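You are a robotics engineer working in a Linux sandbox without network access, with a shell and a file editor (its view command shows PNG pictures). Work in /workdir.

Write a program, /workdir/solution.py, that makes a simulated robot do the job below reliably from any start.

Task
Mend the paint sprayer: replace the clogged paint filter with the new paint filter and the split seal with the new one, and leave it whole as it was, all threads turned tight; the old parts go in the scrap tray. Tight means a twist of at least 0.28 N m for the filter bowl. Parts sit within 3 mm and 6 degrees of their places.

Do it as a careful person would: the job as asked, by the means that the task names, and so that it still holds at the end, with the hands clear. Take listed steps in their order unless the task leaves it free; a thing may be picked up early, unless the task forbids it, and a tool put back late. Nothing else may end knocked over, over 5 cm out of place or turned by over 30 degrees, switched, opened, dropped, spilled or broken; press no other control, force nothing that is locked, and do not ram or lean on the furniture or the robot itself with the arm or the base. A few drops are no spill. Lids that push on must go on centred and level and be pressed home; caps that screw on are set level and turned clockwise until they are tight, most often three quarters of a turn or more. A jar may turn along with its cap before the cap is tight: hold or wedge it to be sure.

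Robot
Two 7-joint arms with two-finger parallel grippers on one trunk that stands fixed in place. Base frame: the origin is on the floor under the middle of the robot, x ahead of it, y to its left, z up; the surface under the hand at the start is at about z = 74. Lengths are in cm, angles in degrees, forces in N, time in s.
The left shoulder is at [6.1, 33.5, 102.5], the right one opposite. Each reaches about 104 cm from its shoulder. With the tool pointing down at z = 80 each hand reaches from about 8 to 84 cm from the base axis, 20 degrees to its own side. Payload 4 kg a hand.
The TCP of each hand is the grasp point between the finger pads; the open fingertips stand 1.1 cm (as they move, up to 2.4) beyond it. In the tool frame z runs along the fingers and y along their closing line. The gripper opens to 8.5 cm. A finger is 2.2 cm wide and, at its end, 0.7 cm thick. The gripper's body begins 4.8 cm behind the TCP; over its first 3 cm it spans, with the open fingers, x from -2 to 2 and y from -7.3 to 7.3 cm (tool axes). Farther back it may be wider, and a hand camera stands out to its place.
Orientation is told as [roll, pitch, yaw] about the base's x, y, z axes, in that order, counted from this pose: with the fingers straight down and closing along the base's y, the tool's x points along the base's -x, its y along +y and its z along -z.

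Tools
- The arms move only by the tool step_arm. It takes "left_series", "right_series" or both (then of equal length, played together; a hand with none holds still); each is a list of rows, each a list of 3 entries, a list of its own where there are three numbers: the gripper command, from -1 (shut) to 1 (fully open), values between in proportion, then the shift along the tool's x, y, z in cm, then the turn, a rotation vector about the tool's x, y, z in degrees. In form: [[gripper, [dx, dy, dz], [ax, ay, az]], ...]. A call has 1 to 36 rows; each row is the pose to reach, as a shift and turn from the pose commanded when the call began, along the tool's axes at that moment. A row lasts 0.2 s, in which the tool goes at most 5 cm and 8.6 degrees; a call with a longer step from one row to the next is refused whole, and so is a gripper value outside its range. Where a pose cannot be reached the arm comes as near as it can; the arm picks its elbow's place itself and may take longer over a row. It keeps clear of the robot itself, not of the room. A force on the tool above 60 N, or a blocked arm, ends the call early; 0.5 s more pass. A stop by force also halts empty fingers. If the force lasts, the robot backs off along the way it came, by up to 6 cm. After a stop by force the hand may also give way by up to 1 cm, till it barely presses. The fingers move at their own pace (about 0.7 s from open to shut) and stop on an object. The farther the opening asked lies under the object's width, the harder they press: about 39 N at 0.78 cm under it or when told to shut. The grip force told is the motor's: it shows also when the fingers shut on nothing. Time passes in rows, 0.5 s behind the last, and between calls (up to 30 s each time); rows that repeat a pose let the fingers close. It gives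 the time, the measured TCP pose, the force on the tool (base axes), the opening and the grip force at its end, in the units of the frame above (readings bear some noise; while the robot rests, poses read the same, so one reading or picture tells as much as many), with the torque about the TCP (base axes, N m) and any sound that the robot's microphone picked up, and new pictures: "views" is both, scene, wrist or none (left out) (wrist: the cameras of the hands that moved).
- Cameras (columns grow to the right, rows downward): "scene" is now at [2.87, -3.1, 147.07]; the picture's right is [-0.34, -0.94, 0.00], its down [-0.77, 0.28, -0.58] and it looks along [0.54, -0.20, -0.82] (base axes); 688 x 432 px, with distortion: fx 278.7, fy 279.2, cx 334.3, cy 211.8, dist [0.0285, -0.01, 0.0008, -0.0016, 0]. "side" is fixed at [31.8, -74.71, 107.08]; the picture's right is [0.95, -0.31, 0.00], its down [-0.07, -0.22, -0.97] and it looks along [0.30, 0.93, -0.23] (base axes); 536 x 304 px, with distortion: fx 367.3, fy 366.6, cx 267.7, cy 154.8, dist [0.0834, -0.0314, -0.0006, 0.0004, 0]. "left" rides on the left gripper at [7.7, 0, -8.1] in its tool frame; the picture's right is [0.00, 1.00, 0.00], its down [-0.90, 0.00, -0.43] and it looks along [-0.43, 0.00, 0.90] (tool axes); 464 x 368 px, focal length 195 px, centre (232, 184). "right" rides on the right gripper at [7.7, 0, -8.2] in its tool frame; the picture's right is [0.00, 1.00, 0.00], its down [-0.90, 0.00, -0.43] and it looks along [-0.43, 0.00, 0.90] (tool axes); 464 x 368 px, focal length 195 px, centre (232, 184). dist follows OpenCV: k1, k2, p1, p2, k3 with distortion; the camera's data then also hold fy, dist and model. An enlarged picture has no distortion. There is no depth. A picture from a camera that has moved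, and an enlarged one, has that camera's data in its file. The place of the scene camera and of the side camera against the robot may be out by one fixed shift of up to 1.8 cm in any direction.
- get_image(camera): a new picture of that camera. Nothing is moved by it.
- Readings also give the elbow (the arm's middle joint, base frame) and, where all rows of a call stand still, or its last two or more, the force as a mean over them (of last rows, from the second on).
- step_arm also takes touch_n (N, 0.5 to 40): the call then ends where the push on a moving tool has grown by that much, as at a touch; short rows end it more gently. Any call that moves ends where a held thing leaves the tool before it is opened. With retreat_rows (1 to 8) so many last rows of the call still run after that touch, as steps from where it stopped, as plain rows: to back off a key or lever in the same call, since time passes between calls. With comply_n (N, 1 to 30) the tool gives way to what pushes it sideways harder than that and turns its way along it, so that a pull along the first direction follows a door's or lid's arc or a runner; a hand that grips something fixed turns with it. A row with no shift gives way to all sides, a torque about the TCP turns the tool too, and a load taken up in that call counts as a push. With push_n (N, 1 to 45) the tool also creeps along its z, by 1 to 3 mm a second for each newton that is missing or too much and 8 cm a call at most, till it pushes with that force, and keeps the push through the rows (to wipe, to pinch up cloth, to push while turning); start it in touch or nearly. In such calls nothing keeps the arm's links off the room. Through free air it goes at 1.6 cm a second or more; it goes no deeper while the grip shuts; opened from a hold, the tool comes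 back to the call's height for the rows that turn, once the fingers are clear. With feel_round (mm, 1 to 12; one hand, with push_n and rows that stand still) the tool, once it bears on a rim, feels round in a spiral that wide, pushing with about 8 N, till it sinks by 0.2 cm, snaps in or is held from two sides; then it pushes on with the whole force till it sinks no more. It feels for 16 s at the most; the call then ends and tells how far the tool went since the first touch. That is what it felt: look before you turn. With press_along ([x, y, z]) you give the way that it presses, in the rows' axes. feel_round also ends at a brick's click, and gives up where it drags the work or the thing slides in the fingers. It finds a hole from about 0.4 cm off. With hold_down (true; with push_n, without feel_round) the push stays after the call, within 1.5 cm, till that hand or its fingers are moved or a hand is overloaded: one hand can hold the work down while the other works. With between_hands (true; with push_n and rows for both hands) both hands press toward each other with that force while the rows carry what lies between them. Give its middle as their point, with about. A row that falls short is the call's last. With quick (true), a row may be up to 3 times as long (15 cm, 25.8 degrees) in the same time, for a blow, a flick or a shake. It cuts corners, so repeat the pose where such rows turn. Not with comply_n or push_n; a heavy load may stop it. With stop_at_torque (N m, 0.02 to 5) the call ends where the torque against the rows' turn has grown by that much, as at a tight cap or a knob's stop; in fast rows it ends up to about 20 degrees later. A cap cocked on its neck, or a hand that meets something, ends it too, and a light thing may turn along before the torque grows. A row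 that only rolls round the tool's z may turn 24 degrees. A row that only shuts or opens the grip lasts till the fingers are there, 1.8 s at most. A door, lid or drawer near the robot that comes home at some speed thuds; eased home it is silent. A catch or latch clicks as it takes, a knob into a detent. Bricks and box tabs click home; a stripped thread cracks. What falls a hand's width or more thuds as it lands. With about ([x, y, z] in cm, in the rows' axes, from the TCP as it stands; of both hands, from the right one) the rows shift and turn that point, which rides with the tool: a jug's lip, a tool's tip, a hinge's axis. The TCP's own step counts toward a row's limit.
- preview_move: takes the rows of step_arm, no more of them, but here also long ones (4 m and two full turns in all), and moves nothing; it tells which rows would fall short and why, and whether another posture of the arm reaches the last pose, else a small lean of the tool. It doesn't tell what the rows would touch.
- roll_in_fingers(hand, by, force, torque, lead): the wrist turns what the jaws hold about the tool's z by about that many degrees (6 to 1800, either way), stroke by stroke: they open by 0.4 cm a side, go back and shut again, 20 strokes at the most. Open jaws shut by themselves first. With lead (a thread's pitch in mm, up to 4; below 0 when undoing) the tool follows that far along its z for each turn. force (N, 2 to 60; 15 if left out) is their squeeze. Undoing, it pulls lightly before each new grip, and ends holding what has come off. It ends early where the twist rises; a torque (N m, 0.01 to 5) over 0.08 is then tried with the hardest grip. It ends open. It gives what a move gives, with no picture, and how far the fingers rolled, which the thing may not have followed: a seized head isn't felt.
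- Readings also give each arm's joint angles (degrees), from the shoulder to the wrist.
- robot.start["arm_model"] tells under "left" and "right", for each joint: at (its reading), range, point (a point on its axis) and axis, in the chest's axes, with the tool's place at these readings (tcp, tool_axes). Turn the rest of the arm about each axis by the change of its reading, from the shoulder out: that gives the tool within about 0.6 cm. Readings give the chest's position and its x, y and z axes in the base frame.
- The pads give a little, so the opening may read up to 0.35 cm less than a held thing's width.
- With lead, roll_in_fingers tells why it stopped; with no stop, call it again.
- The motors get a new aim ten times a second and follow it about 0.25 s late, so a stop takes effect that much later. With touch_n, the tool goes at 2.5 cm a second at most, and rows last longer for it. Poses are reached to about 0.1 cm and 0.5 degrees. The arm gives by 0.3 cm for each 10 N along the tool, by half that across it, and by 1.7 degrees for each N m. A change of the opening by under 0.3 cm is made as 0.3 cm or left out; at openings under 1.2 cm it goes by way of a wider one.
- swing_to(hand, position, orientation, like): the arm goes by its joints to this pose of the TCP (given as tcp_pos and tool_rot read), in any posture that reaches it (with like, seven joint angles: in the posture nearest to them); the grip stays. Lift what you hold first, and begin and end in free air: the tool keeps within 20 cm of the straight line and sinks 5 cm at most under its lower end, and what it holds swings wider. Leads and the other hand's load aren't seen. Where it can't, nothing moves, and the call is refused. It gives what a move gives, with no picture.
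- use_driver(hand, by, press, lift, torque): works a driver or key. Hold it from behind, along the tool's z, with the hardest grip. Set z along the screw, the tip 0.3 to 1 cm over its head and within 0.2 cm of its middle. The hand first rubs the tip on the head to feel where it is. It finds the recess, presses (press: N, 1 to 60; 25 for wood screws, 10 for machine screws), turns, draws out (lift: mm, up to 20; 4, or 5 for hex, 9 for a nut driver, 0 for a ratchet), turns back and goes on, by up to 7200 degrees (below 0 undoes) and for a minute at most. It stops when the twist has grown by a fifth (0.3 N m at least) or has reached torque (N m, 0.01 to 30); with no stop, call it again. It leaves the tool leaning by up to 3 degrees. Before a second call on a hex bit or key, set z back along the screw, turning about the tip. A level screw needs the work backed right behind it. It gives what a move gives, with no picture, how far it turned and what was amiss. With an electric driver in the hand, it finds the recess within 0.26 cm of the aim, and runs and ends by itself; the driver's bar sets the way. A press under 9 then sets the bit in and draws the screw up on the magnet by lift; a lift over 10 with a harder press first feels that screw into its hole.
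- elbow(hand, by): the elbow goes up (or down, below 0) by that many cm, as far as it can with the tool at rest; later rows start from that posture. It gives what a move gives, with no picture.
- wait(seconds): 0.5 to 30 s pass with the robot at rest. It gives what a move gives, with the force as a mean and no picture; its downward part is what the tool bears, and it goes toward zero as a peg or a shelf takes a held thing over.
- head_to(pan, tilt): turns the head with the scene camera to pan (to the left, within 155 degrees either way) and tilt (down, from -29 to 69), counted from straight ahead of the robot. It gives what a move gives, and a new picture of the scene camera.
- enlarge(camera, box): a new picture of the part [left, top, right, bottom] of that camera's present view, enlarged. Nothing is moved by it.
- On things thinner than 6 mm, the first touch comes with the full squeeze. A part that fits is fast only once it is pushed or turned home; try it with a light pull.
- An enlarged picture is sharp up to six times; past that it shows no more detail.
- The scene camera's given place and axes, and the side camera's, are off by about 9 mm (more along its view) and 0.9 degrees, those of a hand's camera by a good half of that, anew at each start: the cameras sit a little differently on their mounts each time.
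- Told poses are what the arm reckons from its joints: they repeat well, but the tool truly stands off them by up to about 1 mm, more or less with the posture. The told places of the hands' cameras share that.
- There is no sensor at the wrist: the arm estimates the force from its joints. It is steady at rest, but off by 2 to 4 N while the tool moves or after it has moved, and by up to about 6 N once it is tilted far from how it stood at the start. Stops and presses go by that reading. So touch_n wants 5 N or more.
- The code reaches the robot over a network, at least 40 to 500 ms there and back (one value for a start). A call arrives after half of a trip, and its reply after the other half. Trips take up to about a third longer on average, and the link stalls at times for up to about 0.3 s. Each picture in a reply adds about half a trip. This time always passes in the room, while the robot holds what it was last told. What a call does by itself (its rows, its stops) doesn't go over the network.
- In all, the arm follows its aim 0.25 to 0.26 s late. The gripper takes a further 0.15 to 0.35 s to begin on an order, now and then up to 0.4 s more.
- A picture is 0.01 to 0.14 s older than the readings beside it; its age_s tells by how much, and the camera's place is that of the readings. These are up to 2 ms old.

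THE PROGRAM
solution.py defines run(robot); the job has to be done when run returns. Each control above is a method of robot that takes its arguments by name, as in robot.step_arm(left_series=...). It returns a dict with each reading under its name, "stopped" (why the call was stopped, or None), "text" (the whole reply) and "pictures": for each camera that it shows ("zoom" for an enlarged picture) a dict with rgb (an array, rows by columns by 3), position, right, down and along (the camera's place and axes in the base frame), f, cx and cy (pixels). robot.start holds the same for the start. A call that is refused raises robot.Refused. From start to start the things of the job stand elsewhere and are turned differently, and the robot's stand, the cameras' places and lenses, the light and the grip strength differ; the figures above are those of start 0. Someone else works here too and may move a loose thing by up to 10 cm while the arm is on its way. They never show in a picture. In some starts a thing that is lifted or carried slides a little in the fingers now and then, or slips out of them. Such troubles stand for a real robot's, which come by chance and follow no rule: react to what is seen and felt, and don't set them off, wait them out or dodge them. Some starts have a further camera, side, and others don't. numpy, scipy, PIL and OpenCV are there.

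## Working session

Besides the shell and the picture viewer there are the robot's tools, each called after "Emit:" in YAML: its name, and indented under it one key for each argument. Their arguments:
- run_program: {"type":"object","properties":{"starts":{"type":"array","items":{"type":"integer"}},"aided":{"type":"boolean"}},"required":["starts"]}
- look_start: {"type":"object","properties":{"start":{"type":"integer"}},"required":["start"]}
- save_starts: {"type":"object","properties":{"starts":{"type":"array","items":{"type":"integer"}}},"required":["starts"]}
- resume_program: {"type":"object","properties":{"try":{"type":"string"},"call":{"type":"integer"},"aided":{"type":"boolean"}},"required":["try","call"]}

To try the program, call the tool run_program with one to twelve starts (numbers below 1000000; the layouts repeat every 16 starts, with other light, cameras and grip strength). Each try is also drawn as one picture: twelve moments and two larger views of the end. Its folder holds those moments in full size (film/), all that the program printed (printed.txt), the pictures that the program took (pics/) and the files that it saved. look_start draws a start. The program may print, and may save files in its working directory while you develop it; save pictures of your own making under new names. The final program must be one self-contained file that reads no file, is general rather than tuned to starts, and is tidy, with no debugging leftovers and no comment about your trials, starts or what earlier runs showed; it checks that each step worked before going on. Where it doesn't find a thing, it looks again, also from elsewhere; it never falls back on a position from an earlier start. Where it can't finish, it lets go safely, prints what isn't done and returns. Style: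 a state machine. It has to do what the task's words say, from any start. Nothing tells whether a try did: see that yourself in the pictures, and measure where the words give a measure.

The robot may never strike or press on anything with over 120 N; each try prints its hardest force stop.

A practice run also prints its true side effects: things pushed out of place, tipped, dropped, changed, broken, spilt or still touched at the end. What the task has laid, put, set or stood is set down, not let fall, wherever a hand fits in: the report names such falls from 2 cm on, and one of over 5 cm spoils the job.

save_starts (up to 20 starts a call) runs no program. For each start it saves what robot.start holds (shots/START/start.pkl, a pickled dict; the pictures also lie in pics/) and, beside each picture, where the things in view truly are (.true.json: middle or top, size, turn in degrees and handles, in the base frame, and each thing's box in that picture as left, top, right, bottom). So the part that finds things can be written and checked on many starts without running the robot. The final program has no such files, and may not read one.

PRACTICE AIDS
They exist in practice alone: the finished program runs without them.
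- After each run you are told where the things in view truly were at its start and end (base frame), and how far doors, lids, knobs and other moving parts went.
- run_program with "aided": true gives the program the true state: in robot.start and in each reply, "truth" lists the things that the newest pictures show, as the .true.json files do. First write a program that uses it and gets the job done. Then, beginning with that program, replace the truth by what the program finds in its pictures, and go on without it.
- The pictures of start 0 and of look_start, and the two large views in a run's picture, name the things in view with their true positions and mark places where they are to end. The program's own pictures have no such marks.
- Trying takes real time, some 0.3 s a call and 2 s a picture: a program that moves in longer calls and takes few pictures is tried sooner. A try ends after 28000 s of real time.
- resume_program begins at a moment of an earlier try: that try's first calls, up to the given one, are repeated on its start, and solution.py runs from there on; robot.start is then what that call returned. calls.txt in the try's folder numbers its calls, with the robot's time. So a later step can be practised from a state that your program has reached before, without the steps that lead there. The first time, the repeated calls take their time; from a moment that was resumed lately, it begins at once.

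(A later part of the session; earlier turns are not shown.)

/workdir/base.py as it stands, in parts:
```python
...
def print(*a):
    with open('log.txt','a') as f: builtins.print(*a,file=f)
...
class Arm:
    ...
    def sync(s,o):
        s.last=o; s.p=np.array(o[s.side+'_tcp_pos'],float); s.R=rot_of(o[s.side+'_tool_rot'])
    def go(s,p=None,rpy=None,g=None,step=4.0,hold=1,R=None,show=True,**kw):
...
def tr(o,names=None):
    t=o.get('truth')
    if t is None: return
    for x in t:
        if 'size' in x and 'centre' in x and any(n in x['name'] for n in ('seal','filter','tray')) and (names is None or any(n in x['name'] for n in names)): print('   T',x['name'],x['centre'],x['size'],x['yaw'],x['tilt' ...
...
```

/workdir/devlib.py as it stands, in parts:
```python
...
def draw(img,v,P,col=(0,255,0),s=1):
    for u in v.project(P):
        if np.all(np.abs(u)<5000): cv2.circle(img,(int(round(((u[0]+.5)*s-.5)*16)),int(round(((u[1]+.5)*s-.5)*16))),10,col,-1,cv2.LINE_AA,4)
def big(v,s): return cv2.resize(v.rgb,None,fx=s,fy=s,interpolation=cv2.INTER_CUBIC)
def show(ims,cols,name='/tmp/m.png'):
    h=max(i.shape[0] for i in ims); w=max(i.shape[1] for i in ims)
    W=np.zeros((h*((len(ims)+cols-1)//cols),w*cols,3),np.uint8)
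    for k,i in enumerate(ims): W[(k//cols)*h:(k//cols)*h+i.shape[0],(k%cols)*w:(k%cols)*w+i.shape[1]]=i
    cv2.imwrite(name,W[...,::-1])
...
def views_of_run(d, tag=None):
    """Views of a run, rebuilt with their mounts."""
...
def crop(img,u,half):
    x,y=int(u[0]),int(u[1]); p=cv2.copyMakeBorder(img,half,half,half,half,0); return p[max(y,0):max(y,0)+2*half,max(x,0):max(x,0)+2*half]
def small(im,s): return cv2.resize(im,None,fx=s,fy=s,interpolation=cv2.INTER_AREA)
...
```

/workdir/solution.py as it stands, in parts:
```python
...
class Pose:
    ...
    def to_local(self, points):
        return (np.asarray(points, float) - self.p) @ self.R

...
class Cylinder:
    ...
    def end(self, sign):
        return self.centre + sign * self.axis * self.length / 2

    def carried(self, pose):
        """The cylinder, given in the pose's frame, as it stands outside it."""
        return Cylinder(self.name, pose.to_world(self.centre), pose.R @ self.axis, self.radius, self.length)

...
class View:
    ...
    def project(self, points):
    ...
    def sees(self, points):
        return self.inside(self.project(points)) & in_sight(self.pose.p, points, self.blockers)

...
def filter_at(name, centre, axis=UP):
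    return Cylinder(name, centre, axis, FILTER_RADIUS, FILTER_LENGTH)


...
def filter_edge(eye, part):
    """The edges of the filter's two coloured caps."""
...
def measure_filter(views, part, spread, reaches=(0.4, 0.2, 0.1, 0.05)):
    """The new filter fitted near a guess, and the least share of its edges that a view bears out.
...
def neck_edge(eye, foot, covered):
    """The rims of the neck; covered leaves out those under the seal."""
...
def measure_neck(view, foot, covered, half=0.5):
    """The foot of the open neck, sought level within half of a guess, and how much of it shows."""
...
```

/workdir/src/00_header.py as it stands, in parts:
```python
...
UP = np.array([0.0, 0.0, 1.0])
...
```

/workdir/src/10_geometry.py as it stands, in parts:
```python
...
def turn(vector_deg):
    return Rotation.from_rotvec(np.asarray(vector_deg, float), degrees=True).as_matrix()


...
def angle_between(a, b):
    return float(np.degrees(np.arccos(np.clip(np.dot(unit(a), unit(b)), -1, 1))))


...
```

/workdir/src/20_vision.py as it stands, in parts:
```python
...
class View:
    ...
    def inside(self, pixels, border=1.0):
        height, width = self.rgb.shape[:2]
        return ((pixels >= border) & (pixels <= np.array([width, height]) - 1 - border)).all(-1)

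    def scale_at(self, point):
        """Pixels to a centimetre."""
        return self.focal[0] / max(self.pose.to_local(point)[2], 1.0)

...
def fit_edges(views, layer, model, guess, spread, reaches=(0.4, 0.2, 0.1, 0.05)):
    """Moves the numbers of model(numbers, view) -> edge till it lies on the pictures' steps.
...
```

```bash
cd /workdir; for s in 1 2; do echo "== $s"; cut -c1-230 runs/018_start$s/log.txt | grep -v "bowl share"; done; for s in 4 7; do echo "== $s"; tail -7 runs/018_start$s/log.txt| cut -c1-260; done
```

```text
== 1
[  2    2.6   0.7] STATE survey
[  6    9.1   1.1] STATE calibrate
[ 18   30.0   2.4] mount left [ 0.95  0.6   0.47  0.51  0.3  -0.4 ] [66.49 -7.48 76.75] 6 0.027
[ 31   59.3   3.8] mount right [-0.38  0.17  0.03 -0.06  0.08  0.35] [66.55 -7.43 76.71] 6 0.024
[ 31   59.3   3.8] STATE chart
[ 44   88.5   6.2] STATE take_off_bowl
[ 46   92.0   6.9] GRIP bowl left slant 0 at [59.04  5.06 89.43] lean [0. 0.] hd 120 posture [10.7 70.4 25.3] risk 0.0 part [59.04  5.06 84.6 ] truth ([59.0, 5.0, 84.6], 0)
[ 52  166.4   7.1] roll_in_fingers {'hand': 'left', 'by': -1800, 'force': 30, 'lead': -2} -> ['fingers rolled: -760.0', 'strokes: 5']
[ 53  241.2   7.1] roll_in_fingers {'hand': 'left', 'by': -1800, 'force': 30, 'lead': -2} -> ['fingers rolled: -720.0', 'strokes: 5']
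[ 54  280.4   7.1] roll_in_fingers {'hand': 'left', 'by': -1800, 'force': 30, 'lead': -2} -> ['fingers rolled: -350.0', 'strokes: 3', 'stopped: it has come off its thread and is still held']
[ 57  284.6   7.4] sight bowl [-0.16  0.04  5.24] [-0. -0. -1.] 0.8311688311688312 None
[ 59  294.8   7.5] HOVER bowl [48.24 21.06 79.4 ] [0. 0. 1.] lean [0. 0.] hd 135 posture [27.4 45.3 15.8] risk 0.0 open 4.88
[ 65  305.9   7.5] LOWER gap 0.09 F [2.1 3.  0.3] open 4.88
[ 67  309.7   7.6] STATE scrap_filter
[ 67  309.7   8.4] GRIP old filter left slant 0 at [59.04  5.06 87.94] lean [0. 0.] hd 120 posture [11.1 68.3 25.1] risk 0.0 part [59.04  5.06 84.4 ] truth ([59.0, 5.0, 84.4], 0)
[ 70  315.6   8.5] old filter [58.98  5.12 88.  ] 0.8356848044042401
[ 76  329.2   8.6] HOVER old filter [53.32 -4.72 78.  ] [0. 0. 1.] lean [0. 0.] hd 105 posture [11.8 61.2 28.8] risk 0.0 open 2.32
[ 83  340.4   8.6] LOWER gap 0.05 F [0.5 2.  4.1] open 2.32
[ 86  344.2   8.7] STATE scrap_seal
[ 86  344.2  13.5] GRIP old seal left slant 0 at [59.04  5.06 83.19] lean [0. 0.] hd 120 posture [12.2 62.2 24.5] risk 1.3 part [59.04  5.06 81.04] truth ([59.0, 5.0, 81.0], 0)
[ 89  354.0  13.6] old seal [58.97  5.11 74.  ] 0.8055555555555556
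[ 99  374.9  14.3] HOVER old seal [49.12 -7.12 74.64] [0. 0. 1.] lean [0. 0.] hd 15 posture [ 14.   53.4 113.1] risk 2.3 open 4.13
[106  386.2  14.3] LOWER gap -0.01 F [0.5 3.2 5.1] open 4.13
[109  390.1  14.4] STATE fit_seal
[109  390.1  16.2] GRIP new seal right slant 0 at [66.55 -7.43 78.44] lean [0. 0.] hd -150 posture [ 7.2 66.6 -1.2] risk 1.1 part [66.55 -7.43 76.64] truth ([66.5, -7.5, 76.6], 0)
[122  421.4  16.5] HOVER new seal [59.04  5.06 81.04] [0. 0. 1.] lean [0. 0.] hd -120 posture [  6.9  71.  -18.7] risk 1.9 open 4.13
[124  422.9  16.7] sight [-0.05  0.04  1.82] [ 0.01 -0.   -1.  ] neck [59.04  5.04 74.  ] 0.76
[134  439.8  16.8] LOWER gap 0.03 F [-0.6  0.4  0. ] open 4.13
[134  439.8  16.8] fit gap 0.03 foot [59.04  5.04 74.  ] nudge 0 0
[137  443.7  16.9] seal set (array([0.09, 0.11, 0.16]), 0.6111530271539476)
[137  443.7  16.9] STATE fit_filter
[137  443.7  17.2] GRIP new filter right slant 12 at [65.58  1.75 80.75] lean [ -0. -12.] hd -177 posture [ 8.9 56.2 41.3] risk 0.0 part [65.82  1.72 77.24] truth ([65.7, 1.5, 77.6], 0)
[140  449.4  17.4] new filter [65.65  1.56 77.41] [-0. -0.  1.] 0.9166666666666666
[151  469.5  17.5] HOVER new filter [59.04  5.06 84.4 ] [0. 0. 1.] lean [  6. -10.] hd -150 posture [12.5 54.  15.7] risk 0.0 open 2.32
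[153  470.9  17.8] share 0.8876404494382022
[153  470.9  17.9] sight [-0.58  0.06  3.5 ] [ 0.19 -0.01 -0.98] neck [59.06  5.08 74.  ] 0.7
[163  487.3  17.9] LOWER gap 0.51 F [-0.2 -0.6 -1.4] open 2.32
[163  487.3  17.9] fit gap 0.51 foot [59.06  5.08 74.  ] nudge 0 0
[166  490.6  18.2] share 0.9
[166  490.6  18.3] sight [-0.58  0.05  3.49] [ 0.19 -0.01 -0.98] neck [59.04  5.06 74.  ] 0.74
[173  503.2  18.3] LOWER gap 0.55 F [-1.2  0.3  0.6] open 2.32
[173  503.2  18.3] fit gap 0.55 foot [59.04  5.06 74.  ] nudge 0 0
[176  506.6  18.7] share 0.9090909090909091
[176  506.6  18.7] sight [-0.58  0.05  3.49] [ 0.19 -0.01 -0.98] neck [59.06  5.08 74.  ] 0.72
[183  518.9  18.8] LOWER gap 0.67 F [-0.6 -0.4  0. ] open 2.32
[183  518.9  18.8] fit gap 0.67 foot [59.06  5.08 74.  ] nudge 1 0
[186  522.2  19.1] share 0.9090909090909091
[186  522.2  19.2] sight [-0.59  0.05  3.5 ] [ 0.19 -0.01 -0.98] neck [59.06  5.06 74.  ] 0.67
[193  534.9  19.2] LOWER gap 0.46 F [-1.4  1.8 -0.6] open 2.32
[193  534.9  19.2] fit gap 0.46 foot [59.06  5.06 74.  ] nudge -1 0
[196  538.4  19.6] share 0.8863636363636364
[196  538.4  19.6] sight [-0.58  0.04  3.5 ] [ 0.19 -0.   -0.98] neck [59.06  5.07 74.  ] 0.69
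[205  553.6  19.7] LOWER gap 0.7 F [-0.8  0.6 -0.6] open 2.32
[205  553.6  19.7] fit gap 0.7 foot [59.06  5.07 74.  ] nudge 0 1
[208  556.9  20.0] share 0.9204545454545454
[208  556.9  20.1] sight [-0.57  0.04  3.49] [ 0.19 -0.   -0.98] neck [59.06  5.07 74.  ] 0.67
[218  573.1  20.1] LOWER gap 0.55 F [-0.4  0.6  0.9] open 2.32
[218  573.1  20.1] fit gap 0.55 foot [59.06  5.07 74.  ] nudge 0 -1
[221  576.5  20.4] share 0.8620689655172413
[221  576.5  20.5] sight [-0.59  0.04  3.51] [ 0.19  0.   -0.98] neck [59.06  5.08 74.  ] 0.69
[228  589.1  20.5] LOWER gap 0.68 F [-1.2  0.8  1. ] open 2.32
[228  589.1  20.5] fit gap 0.68 foot [59.06  5.08 74.  ] nudge 2 0
[231  592.4  20.9] share 0.9204545454545454
[231  592.4  20.9] sight [-0.58  0.04  3.49] [ 0.19 -0.   -0.98] neck [59.05  5.05 74.  ] 0.78
[238  604.9  21.0] LOWER gap 0.65 F [-0.5  1.   0.3] open 2.32
[238  604.9  21.0] fit gap 0.65 foot [59.05  5.05 74.  ] nudge -2 0
[241  608.2  21.3] share 0.9090909090909091
[241  608.2  21.4] sight [-0.58  0.04  3.49] [ 0.19 -0.   -0.98] neck [59.05  5.08 74.  ] 0.75
[248  620.7  21.5] LOWER gap 0.7 F [-1.1 -0.4  1.1] open 2.32
[248  620.7  21.5] fit gap 0.7 foot [59.05  5.08 74.  ] nudge 1 1
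[251  624.0  21.8] share 0.8863636363636364
[251  624.0  21.9] sight [-0.59  0.04  3.5 ] [ 0.19 -0.   -0.98] neck [59.07  5.06 74.  ] 0.72
[261  641.2  21.9] LOWER gap -0.2 F [-0.1  0.7  1.7] open 2.32
[261  641.2  21.9] fit gap -0.2 foot [59.07  5.06 74.  ] nudge -1 -1
[264  645.1  22.1] filter set [-0.06 -0.07 -0.2 ] 0.6335570025266068 0.7395833333333334
[264  645.1  22.1] STATE put_on_bowl
[264  645.1  22.3] GRIP bowl left slant 0 at [48.18 21.1  84.32] lean [-0. -0.] hd 47 posture [ 27.7  44.4 104.1] risk 0.0 part [48.18 21.08 79.49] truth ([48.5, 20.9, 79.4], 0)
[280  677.2  22.5] HOVER bowl [59.04  5.06 85.4 ] [0. 0. 1.] lean [0. 0.] hd 45 posture [ 10.5  71.5 100.4] risk 0.0 open 4.93
[282  678.7  22.8] sight bowl [-0.04  0.06  4.85] [ 0.  0. -1.] 0.7638888888888888 [59.04  5.09 81.04]
[292  697.7  22.9] LOWER gap 0.15 F [-1.4  2.   2.2] open 4.93
[292  697.7  22.9] fit gap 0.15 foot [59.04  5.09 74.  ] nudge 0 0
[293  761.0  22.9] roll_in_fingers {'hand': 'left', 'by': 1800, 'force': 30, 'lead': 2, 'torque': 0.5} -> ['fingers rolled: 790.0', 'strokes: 5']
[294  832.0  22.9] roll_in_fingers {'hand': 'left', 'by': 1800, 'force': 30, 'lead': 2, 'torque': 0.5} -> ['fingers rolled: 656.0', 'strokes: 6', 'stopped: the twist at the wrist rose to the torque asked for']
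[295  845.0  22.9] roll_in_fingers {'hand': 'left', 'by': 1800, 'force': 30, 'lead': 2, 'torque': 0.5} -> ['fingers rolled: 1.0', 'strokes: 2', 'stopped: the twist at the wrist rose to the torque asked for']
== 2
[  2    2.2   0.7] STATE survey
[  6    8.6   1.1] STATE calibrate
[ 18   31.2   2.5] mount left [-0.04 -0.15 -0.17 -0.54 -0.37 -0.  ] [66.42 -2.47 76.74] 6 0.023
[ 31   57.2   4.0] mount right [-0.39  0.02 -0.81 -0.06  0.15  0.13] [66.49 -2.44 76.6 ] 6 0.037
[ 31   57.2   4.0] STATE chart
[ 44   84.2   6.3] STATE take_off_bowl
[ 46   87.7   7.2] GRIP bowl left slant 0 at [58.94 10.03 89.43] lean [0. 0.] hd 120 posture [12.9 67.2 28.9] risk 0.0 part [58.94 10.03 84.6 ] truth ([59.0, 10.0, 84.6], 0)
[ 59  168.7   7.3] roll_in_fingers {'hand': 'left', 'by': -1800, 'force': 30, 'lead': -2} -> ['fingers rolled: -770.0', 'strokes: 5']
[ 60  244.2   7.4] roll_in_fingers {'hand': 'left', 'by': -1800, 'force': 30, 'lead': -2} -> ['fingers rolled: -710.0', 'strokes: 5']
[ 61  264.3   7.4] roll_in_fingers {'hand': 'left', 'by': -1800, 'force': 30, 'lead': -2} -> ['fingers rolled: -180.0', 'strokes: 2', 'stopped: it has come off its thread and is still held']
[ 64  268.2   7.6] sight bowl [-0.19  0.09  4.86] [-0. -0. -1.] 0.7571428571428571 None
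[ 65  273.6   7.8] HOVER bowl [50.55 -3.97 79.4 ] [0. 0. 1.] lean [-0.  0.] hd -105 posture [  14.1   60.5 -122.9] risk 0.1 open 4.88
[ 71  283.9   7.8] LOWER gap 0.06 F [-0.3  0.1 -0.8] open 4.88
[ 73  287.4   7.8] STATE scrap_filter
[ 73  287.4   8.7] GRIP old filter left slant 0 at [58.94 10.03 87.94] lean [0. 0.] hd -105 posture [  13.3   65.1 -106.4] risk 0.0 part [58.94 10.03 84.4 ] truth ([59.0, 10.0, 84.4], 0)
[ 76  292.8   8.7] old filter [59.    9.97 88.  ] 0.7189930897001394
[ 86  309.1   8.9] HOVER old filter [68.84  9.4  78.  ] [0. 0. 1.] lean [0. 0.] hd -120 posture [  5.5  73.  -85.7] risk 0.0 open 2.3
[ 93  319.9   8.9] LOWER gap 0.03 F [-1.2  0.2  0.7] open 2.3
[ 96  323.6   9.0] STATE scrap_seal
[ 96  323.6  11.8] GRIP old seal left slant 0 at [58.94 10.03 83.19] lean [0. 0.] hd -135 posture [ 14.4  58.9 -77.1] risk 1.3 part [58.94 10.03 81.04] truth ([59.0, 10.0, 81.0], 0)
[ 99  330.8  11.9] old seal [58.93  9.94 74.  ] 0.625
[105  343.4  12.4] HOVER old seal [73.23 11.4  74.64] [0. 0. 1.] lean [0. 0.] hd -150 posture [  2.5  77.  -51.4] risk 11.6 open 4.02
[112  354.4  12.4] LOWER gap 0.02 F [ 0.2 -0.3  1.2] open 4.02
[115  357.8  12.4] STATE fit_seal
[115  357.8  14.7] GRIP new seal left slant 0 at [66.49 -2.44 78.44] lean [0. 0.] hd -135 posture [  2.8  77.5 -79. ] risk 1.1 part [66.49 -2.44 76.64] truth ([66.5, -2.5, 76.6], 0)
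[124  377.2  15.0] HOVER new seal [58.94 10.03 81.04] [0. 0. 1.] lean [0. 0.] hd -135 posture [ 14.5  58.5 -77.1] risk 1.9 open 4.02
[126  378.4  15.2] sight [-0.09  0.07  1.81] [ 0.02 -0.   -1.  ] neck [58.94  9.95 74.  ] 0.68
[136  393.5  15.3] LOWER gap 0.01 F [ 0.8 -1.1  1.1] open 4.02
[136  393.5  15.3] fit gap 0.01 foot [58.94  9.95 74.  ] nudge 0 0
[139  396.9  15.4] seal set (array([0.05, 0.03, 0.12]), 1.0505615106841524)
[139  396.9  15.4] STATE fit_filter
[139  396.9  15.5] GRIP new filter right slant -15 at [ 75.45 -11.03  80.69] lean [ -7. -13.] hd -28 posture [   5.6   63.1 -119.7] risk 0.1 part [ 75.71 -11.17  77.19] truth ([75.7, -11.0, 77.6], 0)
[144  412.6  15.7] new filter [ 75.87 -11.    77.24] [ 0.01 -0.    1.  ] 0.9809523809523809
[155  431.0  15.8] HOVER new filter [58.94 10.03 84.4 ] [0. 0. 1.] lean [  0. -15.] hd 0 posture [   9.6   60.7 -123.8] risk 0.0 open 2.3
[157  432.1  16.1] share 0.9294117647058824
[157  432.1  16.2] sight [0.53 0.12 3.4 ] [-0.27  0.   -0.96] neck [58.91  9.97 74.  ] 0.68
[165  445.2  16.2] LOWER gap -0.21 F [1.5 3.4 0.8] open 2.3
[165  445.2  16.2] fit gap -0.21 foot [58.91  9.97 74.  ] nudge 0 0
[168  448.9  16.4] filter set [ 0.17  0.08 -0.27] 1.4449428211640931 0.7757009345794392
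[168  448.9  16.4] STATE put_on_bowl
[168  448.9  16.6] GRIP bowl left slant 0 at [50.64 -3.94 84.29] lean [-0.  0.] hd -149 posture [ 13.9  60.6 -78.8] risk 0.1 part [50.64 -3.96 79.46] truth ([50.7, -3.8, 79.4], 0)
[180  477.0  16.8] HOVER bowl [58.94 10.03 85.4 ] [0. 0. 1.] lean [0. 0.] hd -135 posture [ 12.6  68.3 -76. ] risk 0.0 open 4.91
[182  478.3  17.1] sight bowl [-0.11  0.09  4.84] [-0.  0. -1.] 0.8055555555555556 [59.01 10.11 81.04]
[192  495.8  17.1] LOWER gap 0.14 F [-0.1 -1.7 -1.4] open 4.88
[192  495.8  17.1] fit gap 0.14 foot [59.01 10.11 74.  ] nudge 0 0
[193  564.4  17.2] roll_in_fingers {'hand': 'left', 'by': 1800, 'force': 30, 'lead': 2, 'torque': 0.5} -> ['fingers rolled: 980.0', 'strokes: 6']
[194  620.9  17.2] roll_in_fingers {'hand': 'left', 'by': 1800, 'force': 30, 'lead': 2, 'torque': 0.5} -> ['fingers rolled: 465.0', 'strokes: 5', 'stopped: the twist at the wrist rose to the torque asked for']
[195  633.8  17.2] roll_in_fingers {'hand': 'left', 'by': 1800, 'force': 30, 'lead': 2, 'torque': 0.5} -> ['fingers rolled: 1.0', 'strokes: 2', 'stopped: the twist at the wrist rose to the torque asked for']
== 4
[ 46   88.4   7.5] GRIP bowl left slant 0 at [58.99  4.98 89.43] lean [0. 0.] hd 120 posture [11.  69.9 25.1] risk 0.0 part [58.99  4.98 84.6 ] truth ([59.0, 5.0, 84.6], 0)
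[ 49   93.6   7.6] bowl share 0.72 [58.95  5.03 90.  ]
[ 55  165.8   7.6] roll_in_fingers {'hand': 'left', 'by': -1800, 'force': 30, 'lead': -2} -> ['fingers rolled: -760.0', 'strokes: 5']
[ 56  239.7   7.7] roll_in_fingers {'hand': 'left', 'by': -1800, 'force': 30, 'lead': -2} -> ['fingers rolled: -720.0', 'strokes: 5']
[ 57  301.5   7.7] roll_in_fingers {'hand': 'left', 'by': -1800, 'force': 30, 'lead': -2} -> ['fingers rolled: -350.0', 'strokes: 5', 'stopped: it turns too hard, or the strokes slip, at about 0.97 N m']
[ 58  373.1   7.7] roll_in_fingers {'hand': 'left', 'by': -1800, 'force': 30, 'lead': -2} -> ['fingers rolled: -691.0', 'strokes: 6']
[ 58  373.1   7.7] PRINT take_off_bowl: the bowl does not come off its thread
== 7
[ 44   85.8   7.1] GRIP bowl left slant 0 at [59.04 25.11 89.43] lean [0. 0.] hd 60 posture [ 17.1  61.9 102.5] risk 0.0 part [59.04 25.11 84.6 ] truth ([59.0, 25.0, 84.6], 0)
[ 47   90.5   7.1] bowl share 0.7 [58.98 24.96 90.08]
[ 51  161.9   7.2] roll_in_fingers {'hand': 'left', 'by': -1800, 'force': 30, 'lead': -2} -> ['fingers rolled: -850.0', 'strokes: 5']
[ 52  236.8   7.2] roll_in_fingers {'hand': 'left', 'by': -1800, 'force': 30, 'lead': -2} -> ['fingers rolled: -720.0', 'strokes: 5']
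[ 53  311.5   7.3] roll_in_fingers {'hand': 'left', 'by': -1800, 'force': 30, 'lead': -2} -> ['fingers rolled: -237.0', 'strokes: 7', 'stopped: it turns too hard, or the strokes slip, at about 1.00 N m']
[ 54  325.4   7.3] roll_in_fingers {'hand': 'left', 'by': -1800, 'force': 30, 'lead': -2} -> ['fingers rolled: -16.0', 'strokes: 2', 'stopped: it turns too hard, or the strokes slip, at about 1.04 N m']
[ 54  325.4   7.3] PRINT take_off_bowl: the bowl does not come off its thread
```

```bash
cd /workdir && sed -n 50,54p runs/018_start7/calls.txt && cat > exp.py <<'E'
def run(robot):
    A=Arm(robot,'left'); A.show(robot.start); 
    o=robot.get_image(camera='left'); tr(o,['bowl'])
    A.go(g=-1,hold=4); 
    for k in range(2):
        o=A.go(A.p+[0,0,1.0],step=0.1,touch_n=12,views='wrist'); tr(o,['bowl']); A.sync(o)
        if not o['stopped']: return
    for k in range(4):
        o=A.go(R=A.R@Rot.from_rotvec([0,0,-10],degrees=True).as_matrix(),p=A.p+[0,0,.1],views='wrist'); tr(o,['bowl']); A.sync(o)
    o=A.go(A.p+[0,0,1.0],step=0.1,touch_n=20,views='wrist'); tr(o,['bowl'])
E
cat base.py exp.py > solution.py
cat > t8.py <<'E'
from devlib import *
import devlib
np.set_printoptions(precision=3)
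ims=[]
for d in ('runs/018_start1','runs/018_start2'):
    V=[v for v in views_of_run(d) if 'sight_filter' in v.r['tag']]
    for v in (V[-1:]):
        n,c,a=v.r['load']; p=filter_at(n,c,a).carried(v.tool)
        f,sh=measure_filter([v],p,[.3,.3,.2,5,5],(0.6, 0.3, 0.15, 0.07, 0.04)); T=v.truth['new paint filter']; print(f.centre,f.axis,T['centre'],T['tilt'],v.tool.to_local(f.end(-1)),v.tool.to_local(f.end(1)))
        b=np.array(v.truth['new seal']['centre']); b=np.array([59,round(b[1]),74]); v.blockers.append(f); foot,sh=measure_neck(v,b,True); print(foot)
        s=4; im=big(v,s); e=neck_edge(v.pose.p,foot,True); draw(im,v,e[0][v.sees(e[0])],(255,255,0),s=s); v.blockers.pop(); e=filter_edge(v.pose.p,f); draw(im,v,e[0][e[3]&v.sees(e[0])],s=s)
        ims+=[crop(im,v.project(q)*s,200) for q in (foot+[0,0,7.5],f.end(-1),f.end(1)-.5*f.axis)]
show(ims,3)
E
python t8.py
```

```text
50 95.9 s step_arm
51 161.9 s roll_in_fingers
52 236.8 s roll_in_fingers
53 311.5 s roll_in_fingers
54 325.4 s roll_in_fingers
[57.527  4.255 88.939] [-0.    -0.003  1.   ] [57.6, 4.2, 89.1] 1 [-1.283  0.052  7.028] [ 0.11   0.027 -0.036]
[59.065  5.064 74.   ]
[60.024 10.178 88.976] [0.011 0.003 1.   ] [59.9, 10.0, 89.2] 1 [1.497 0.104 6.867] [-0.432  0.13  -0.07 ]
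[58.905  9.975 74.   ]
```

View /tmp/m.png

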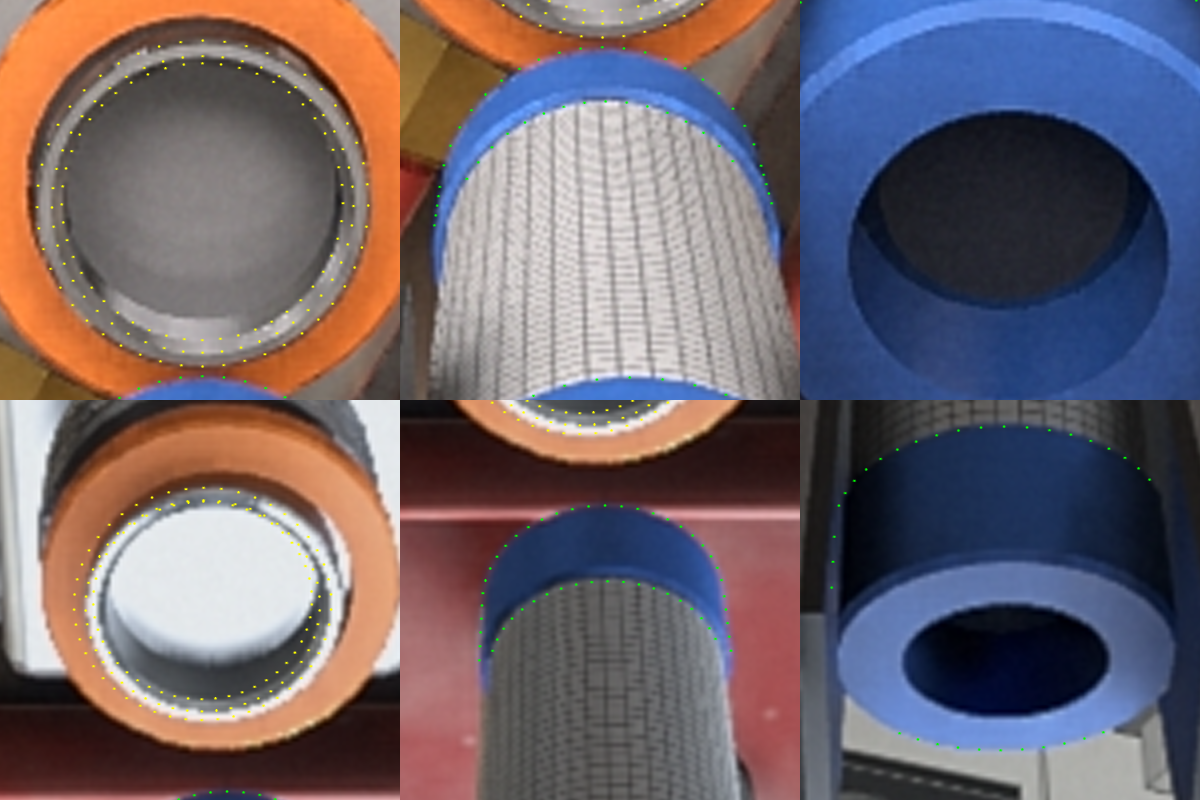

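Emit:
resume_program:
  try: "018_start7"
  call: 53
  aided: true

```text
start 7: the program ran to its end; ended at 317 s after 3 calls; force stops 0; side effects: sprayer bowl is still touched; picture: runs/019_start7/film.png
truly, at the start (base frame, cm): new seal middle [66.5, 12.5, 76.6], turned 180.0 degrees; new paint filter middle [56.6, 32.3, 78.4], turned -32.0 degrees; filter bowl middle [59.0, 25.0, 84.6], turned -90.0 degrees; scrap tray top [53.7, 9.0, 74.4], turned -122.0 degrees; scrap tray middle [53.7, 9.0, 75.5], turned -122.0 degrees; tub of joint compound middle [52.0, -37.0, 93.5], turned -76.0 degrees; countertop sample middle [55.0, 59.5, 74.9], turned 3.0 degrees
truly, at the end (base frame, cm): new seal middle [66.5, 12.5, 76.6], turned 180.0 degrees; new paint filter middle [56.6, 32.3, 78.4], turned -32.0 degrees; filter bowl middle [59.0, 24.9, 86.4], turned 43.0 degrees; scrap tray top [53.7, 9.0, 74.4], turned -122.0 degrees; scrap tray middle [53.7, 9.0, 75.5], turned -122.0 degrees; tub of joint compound middle [52.0, -37.0, 93.5], turned -76.0 degrees; cup of water middle [51.0, -57.0, 93.5], turned -86.0 degrees; countertop sample middle [55.0, 59.5, 74.9], turned 3.0 degrees; door sample middle [70.0, 59.5, 74.9], turned -4.0 degrees; leaflet middle [99.4, 19.3, 87.3], turned -84.0 degrees
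```

```bash
cd /workdir && cat runs/019_start7/log.txt | cut -c1-200; cat > t9.py <<'E'
from devlib import *
import devlib
np.set_printoptions(precision=3)
for d in sorted(glob.glob('runs/018_*')):
    for v in views_of_run(d):
        T=v.truth['new paint filter']; c=np.array(T['centre']); tag=v.r['tag']
        u=v.project(c)
        if not(v.inside(u,100) and v.scale_at(c)>22) or 'calib' in tag or 'bowl' in tag: continue
        if 'sight_filter' in tag and d[-1]=='1' and v.r['n']>160: continue
        ax=UP if T['size'][2]>5 else np.array([0,1.,0])
        f,sh=measure_filter([v],filter_at('f',c,ax),[.3,.3,.3,3,3],(0.6, 0.3, 0.15, 0.07, 0.04))
        def m(x,w):
            devlib.FILTER_RADIUS=x[3]; devlib.FILTER_CAP=x[4]; devlib.FILTER_BEVEL=x[5]; devlib.MESH_RADIUS=x[6]
            return filter_edge(v.pose.p,filter_at('f',x[:3],turn([x[7],x[8],0])@f.axis))
        x,s2=fit_edges([v],'blue',m,[*f.centre[:2],c[2]+.06,1.2,1.1,.05,1.1,0,0],[1,1,.001,.1,.2,.2,.1,3,3],(.15,.08,.04)); devlib.FILTER_RADIUS=1.2; devlib.FILTER_CAP=1.1; devlib.FILTER_BEVEL=.05; devlib.MESH_RADIUS=1.1
        print(d[-2:],tag[-30:].ljust(30),'range',round(np.linalg.norm(v.pose.p-c)),'ang',round(angle_between(v.pose.p-c,ax)),f.centre-c,round(sh,2),'|',x[:2]-c[:2],x[3:],s2)
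E
python t9.py
cat > t10.py <<'E'
from devlib import *
ims=[]
for d in sorted(glob.glob('runs/018_*'))[:2]:
    for v in [v for v in views_of_run(d) if 'sight_seal' in v.r['tag'] or 'scrap' in v.r['tag'] or 'take/reach' in v.r['tag']][:6]:
        ims.append(small(v.rgb,.6))
show(ims,6)
E
python t10.py
```

```text
311.5 left [59.03, 25.03, 90.75] [-0.1, 0.0, 90.5] F [0.0, -0.6, 0.6] T [0.23, 0.01, 0.03] open 7.27 0.1 q7 71.0 it turns too hard, or the strokes slip, at about 1.00 N m fingers rolled: -237.0 stroke
   T filter bowl [59.0, 25.0, 85.4] [5.4, 5.4, 10.8] 43.0 0 [80.0, 90.8]
314.1 left [59.02, 25.03, 90.76] [-0.1, -0.1, 90.5] F [-0.1, -0.2, 1.4] T [0.27, 0.01, 0.03] open 5.0 32.1 q7 71.0 
317.0 left [58.99, 24.94, 91.75] [-0.1, 0.0, 90.5] F [0.9, 1.1, -2.2] T [0.1, 0.1, 0.01] open 5.0 31.4 q7 71.1 
   T filter bowl [59.0, 24.9, 86.4] [5.4, 5.4, 10.8] 43.0 0 [81.0, 91.8]
t1 find_near/views/look           range 32 ang 28 [ 0.13   0.242 -0.412] 0.96 | [0.002 0.023] [ 1.175  1.052  0.043  1.095  0.763 -0.377] [0.962]
t1 take/reach_for/look            range 18 ang 18 [-0.067  0.055 -0.256] 0.89 | [0.039 0.075] [ 1.184  1.013  0.085  1.088 -0.092  0.408] [0.906]
t1 sight_filter/sight/look        range 14 ang 23 [ 0.014  0.004 -0.253] 0.9 | [0.067 0.033] [ 1.202  1.253  0.04   1.159  0.063 -0.111] [0.802]
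t1 run/fit_filter/look            range 18 ang 18 [-0.003  0.076 -0.194] 0.71 | [0.016 0.101] [ 1.213  1.095  0.255  1.144 -0.06   0.409] [0.823]
t2 find_near/views/look           range 32 ang 29 [ 0.028 -0.196 -0.472] 0.98 | [-0.109  0.04 ] [1.189 1.116 0.178 1.096 0.083 0.009] [0.981]
t2 take/reach_for/look            range 18 ang 36 [ 0.189 -0.007 -0.394] 0.98 | [-0.104  0.127] [ 1.168  1.131  0.158  1.08  -0.208 -0.427] [0.981]
t2 sight_filter/sight/look        range 14 ang 47 [ 0.115  0.177 -0.216] 0.93 | [-0.19   0.161] [ 1.16   1.101  0.122  1.09   0.034 -1.081] [0.93]
t2 run/fit_filter/look            range 18 ang 37 [ 0.114  0.108 -0.263] 0.78 | [0.003 0.094] [ 1.177  1.117 -0.128  1.236  0.055 -2.681] [0.664]
t4 find_near/views/look           range 35 ang 29 [-0.137 -0.153 -0.093] 0.08 | [-0.205 -0.234] [1.204 1.106 0.049 1.1   0.192 0.119] [0.057]
t7 find_near/views/look           range 31 ang 29 [ 0.087  0.203 -0.242] 0.95 | [0.001 0.055] [ 1.191  1.046  0.076  1.096  0.475 -0.221] [0.962]
```

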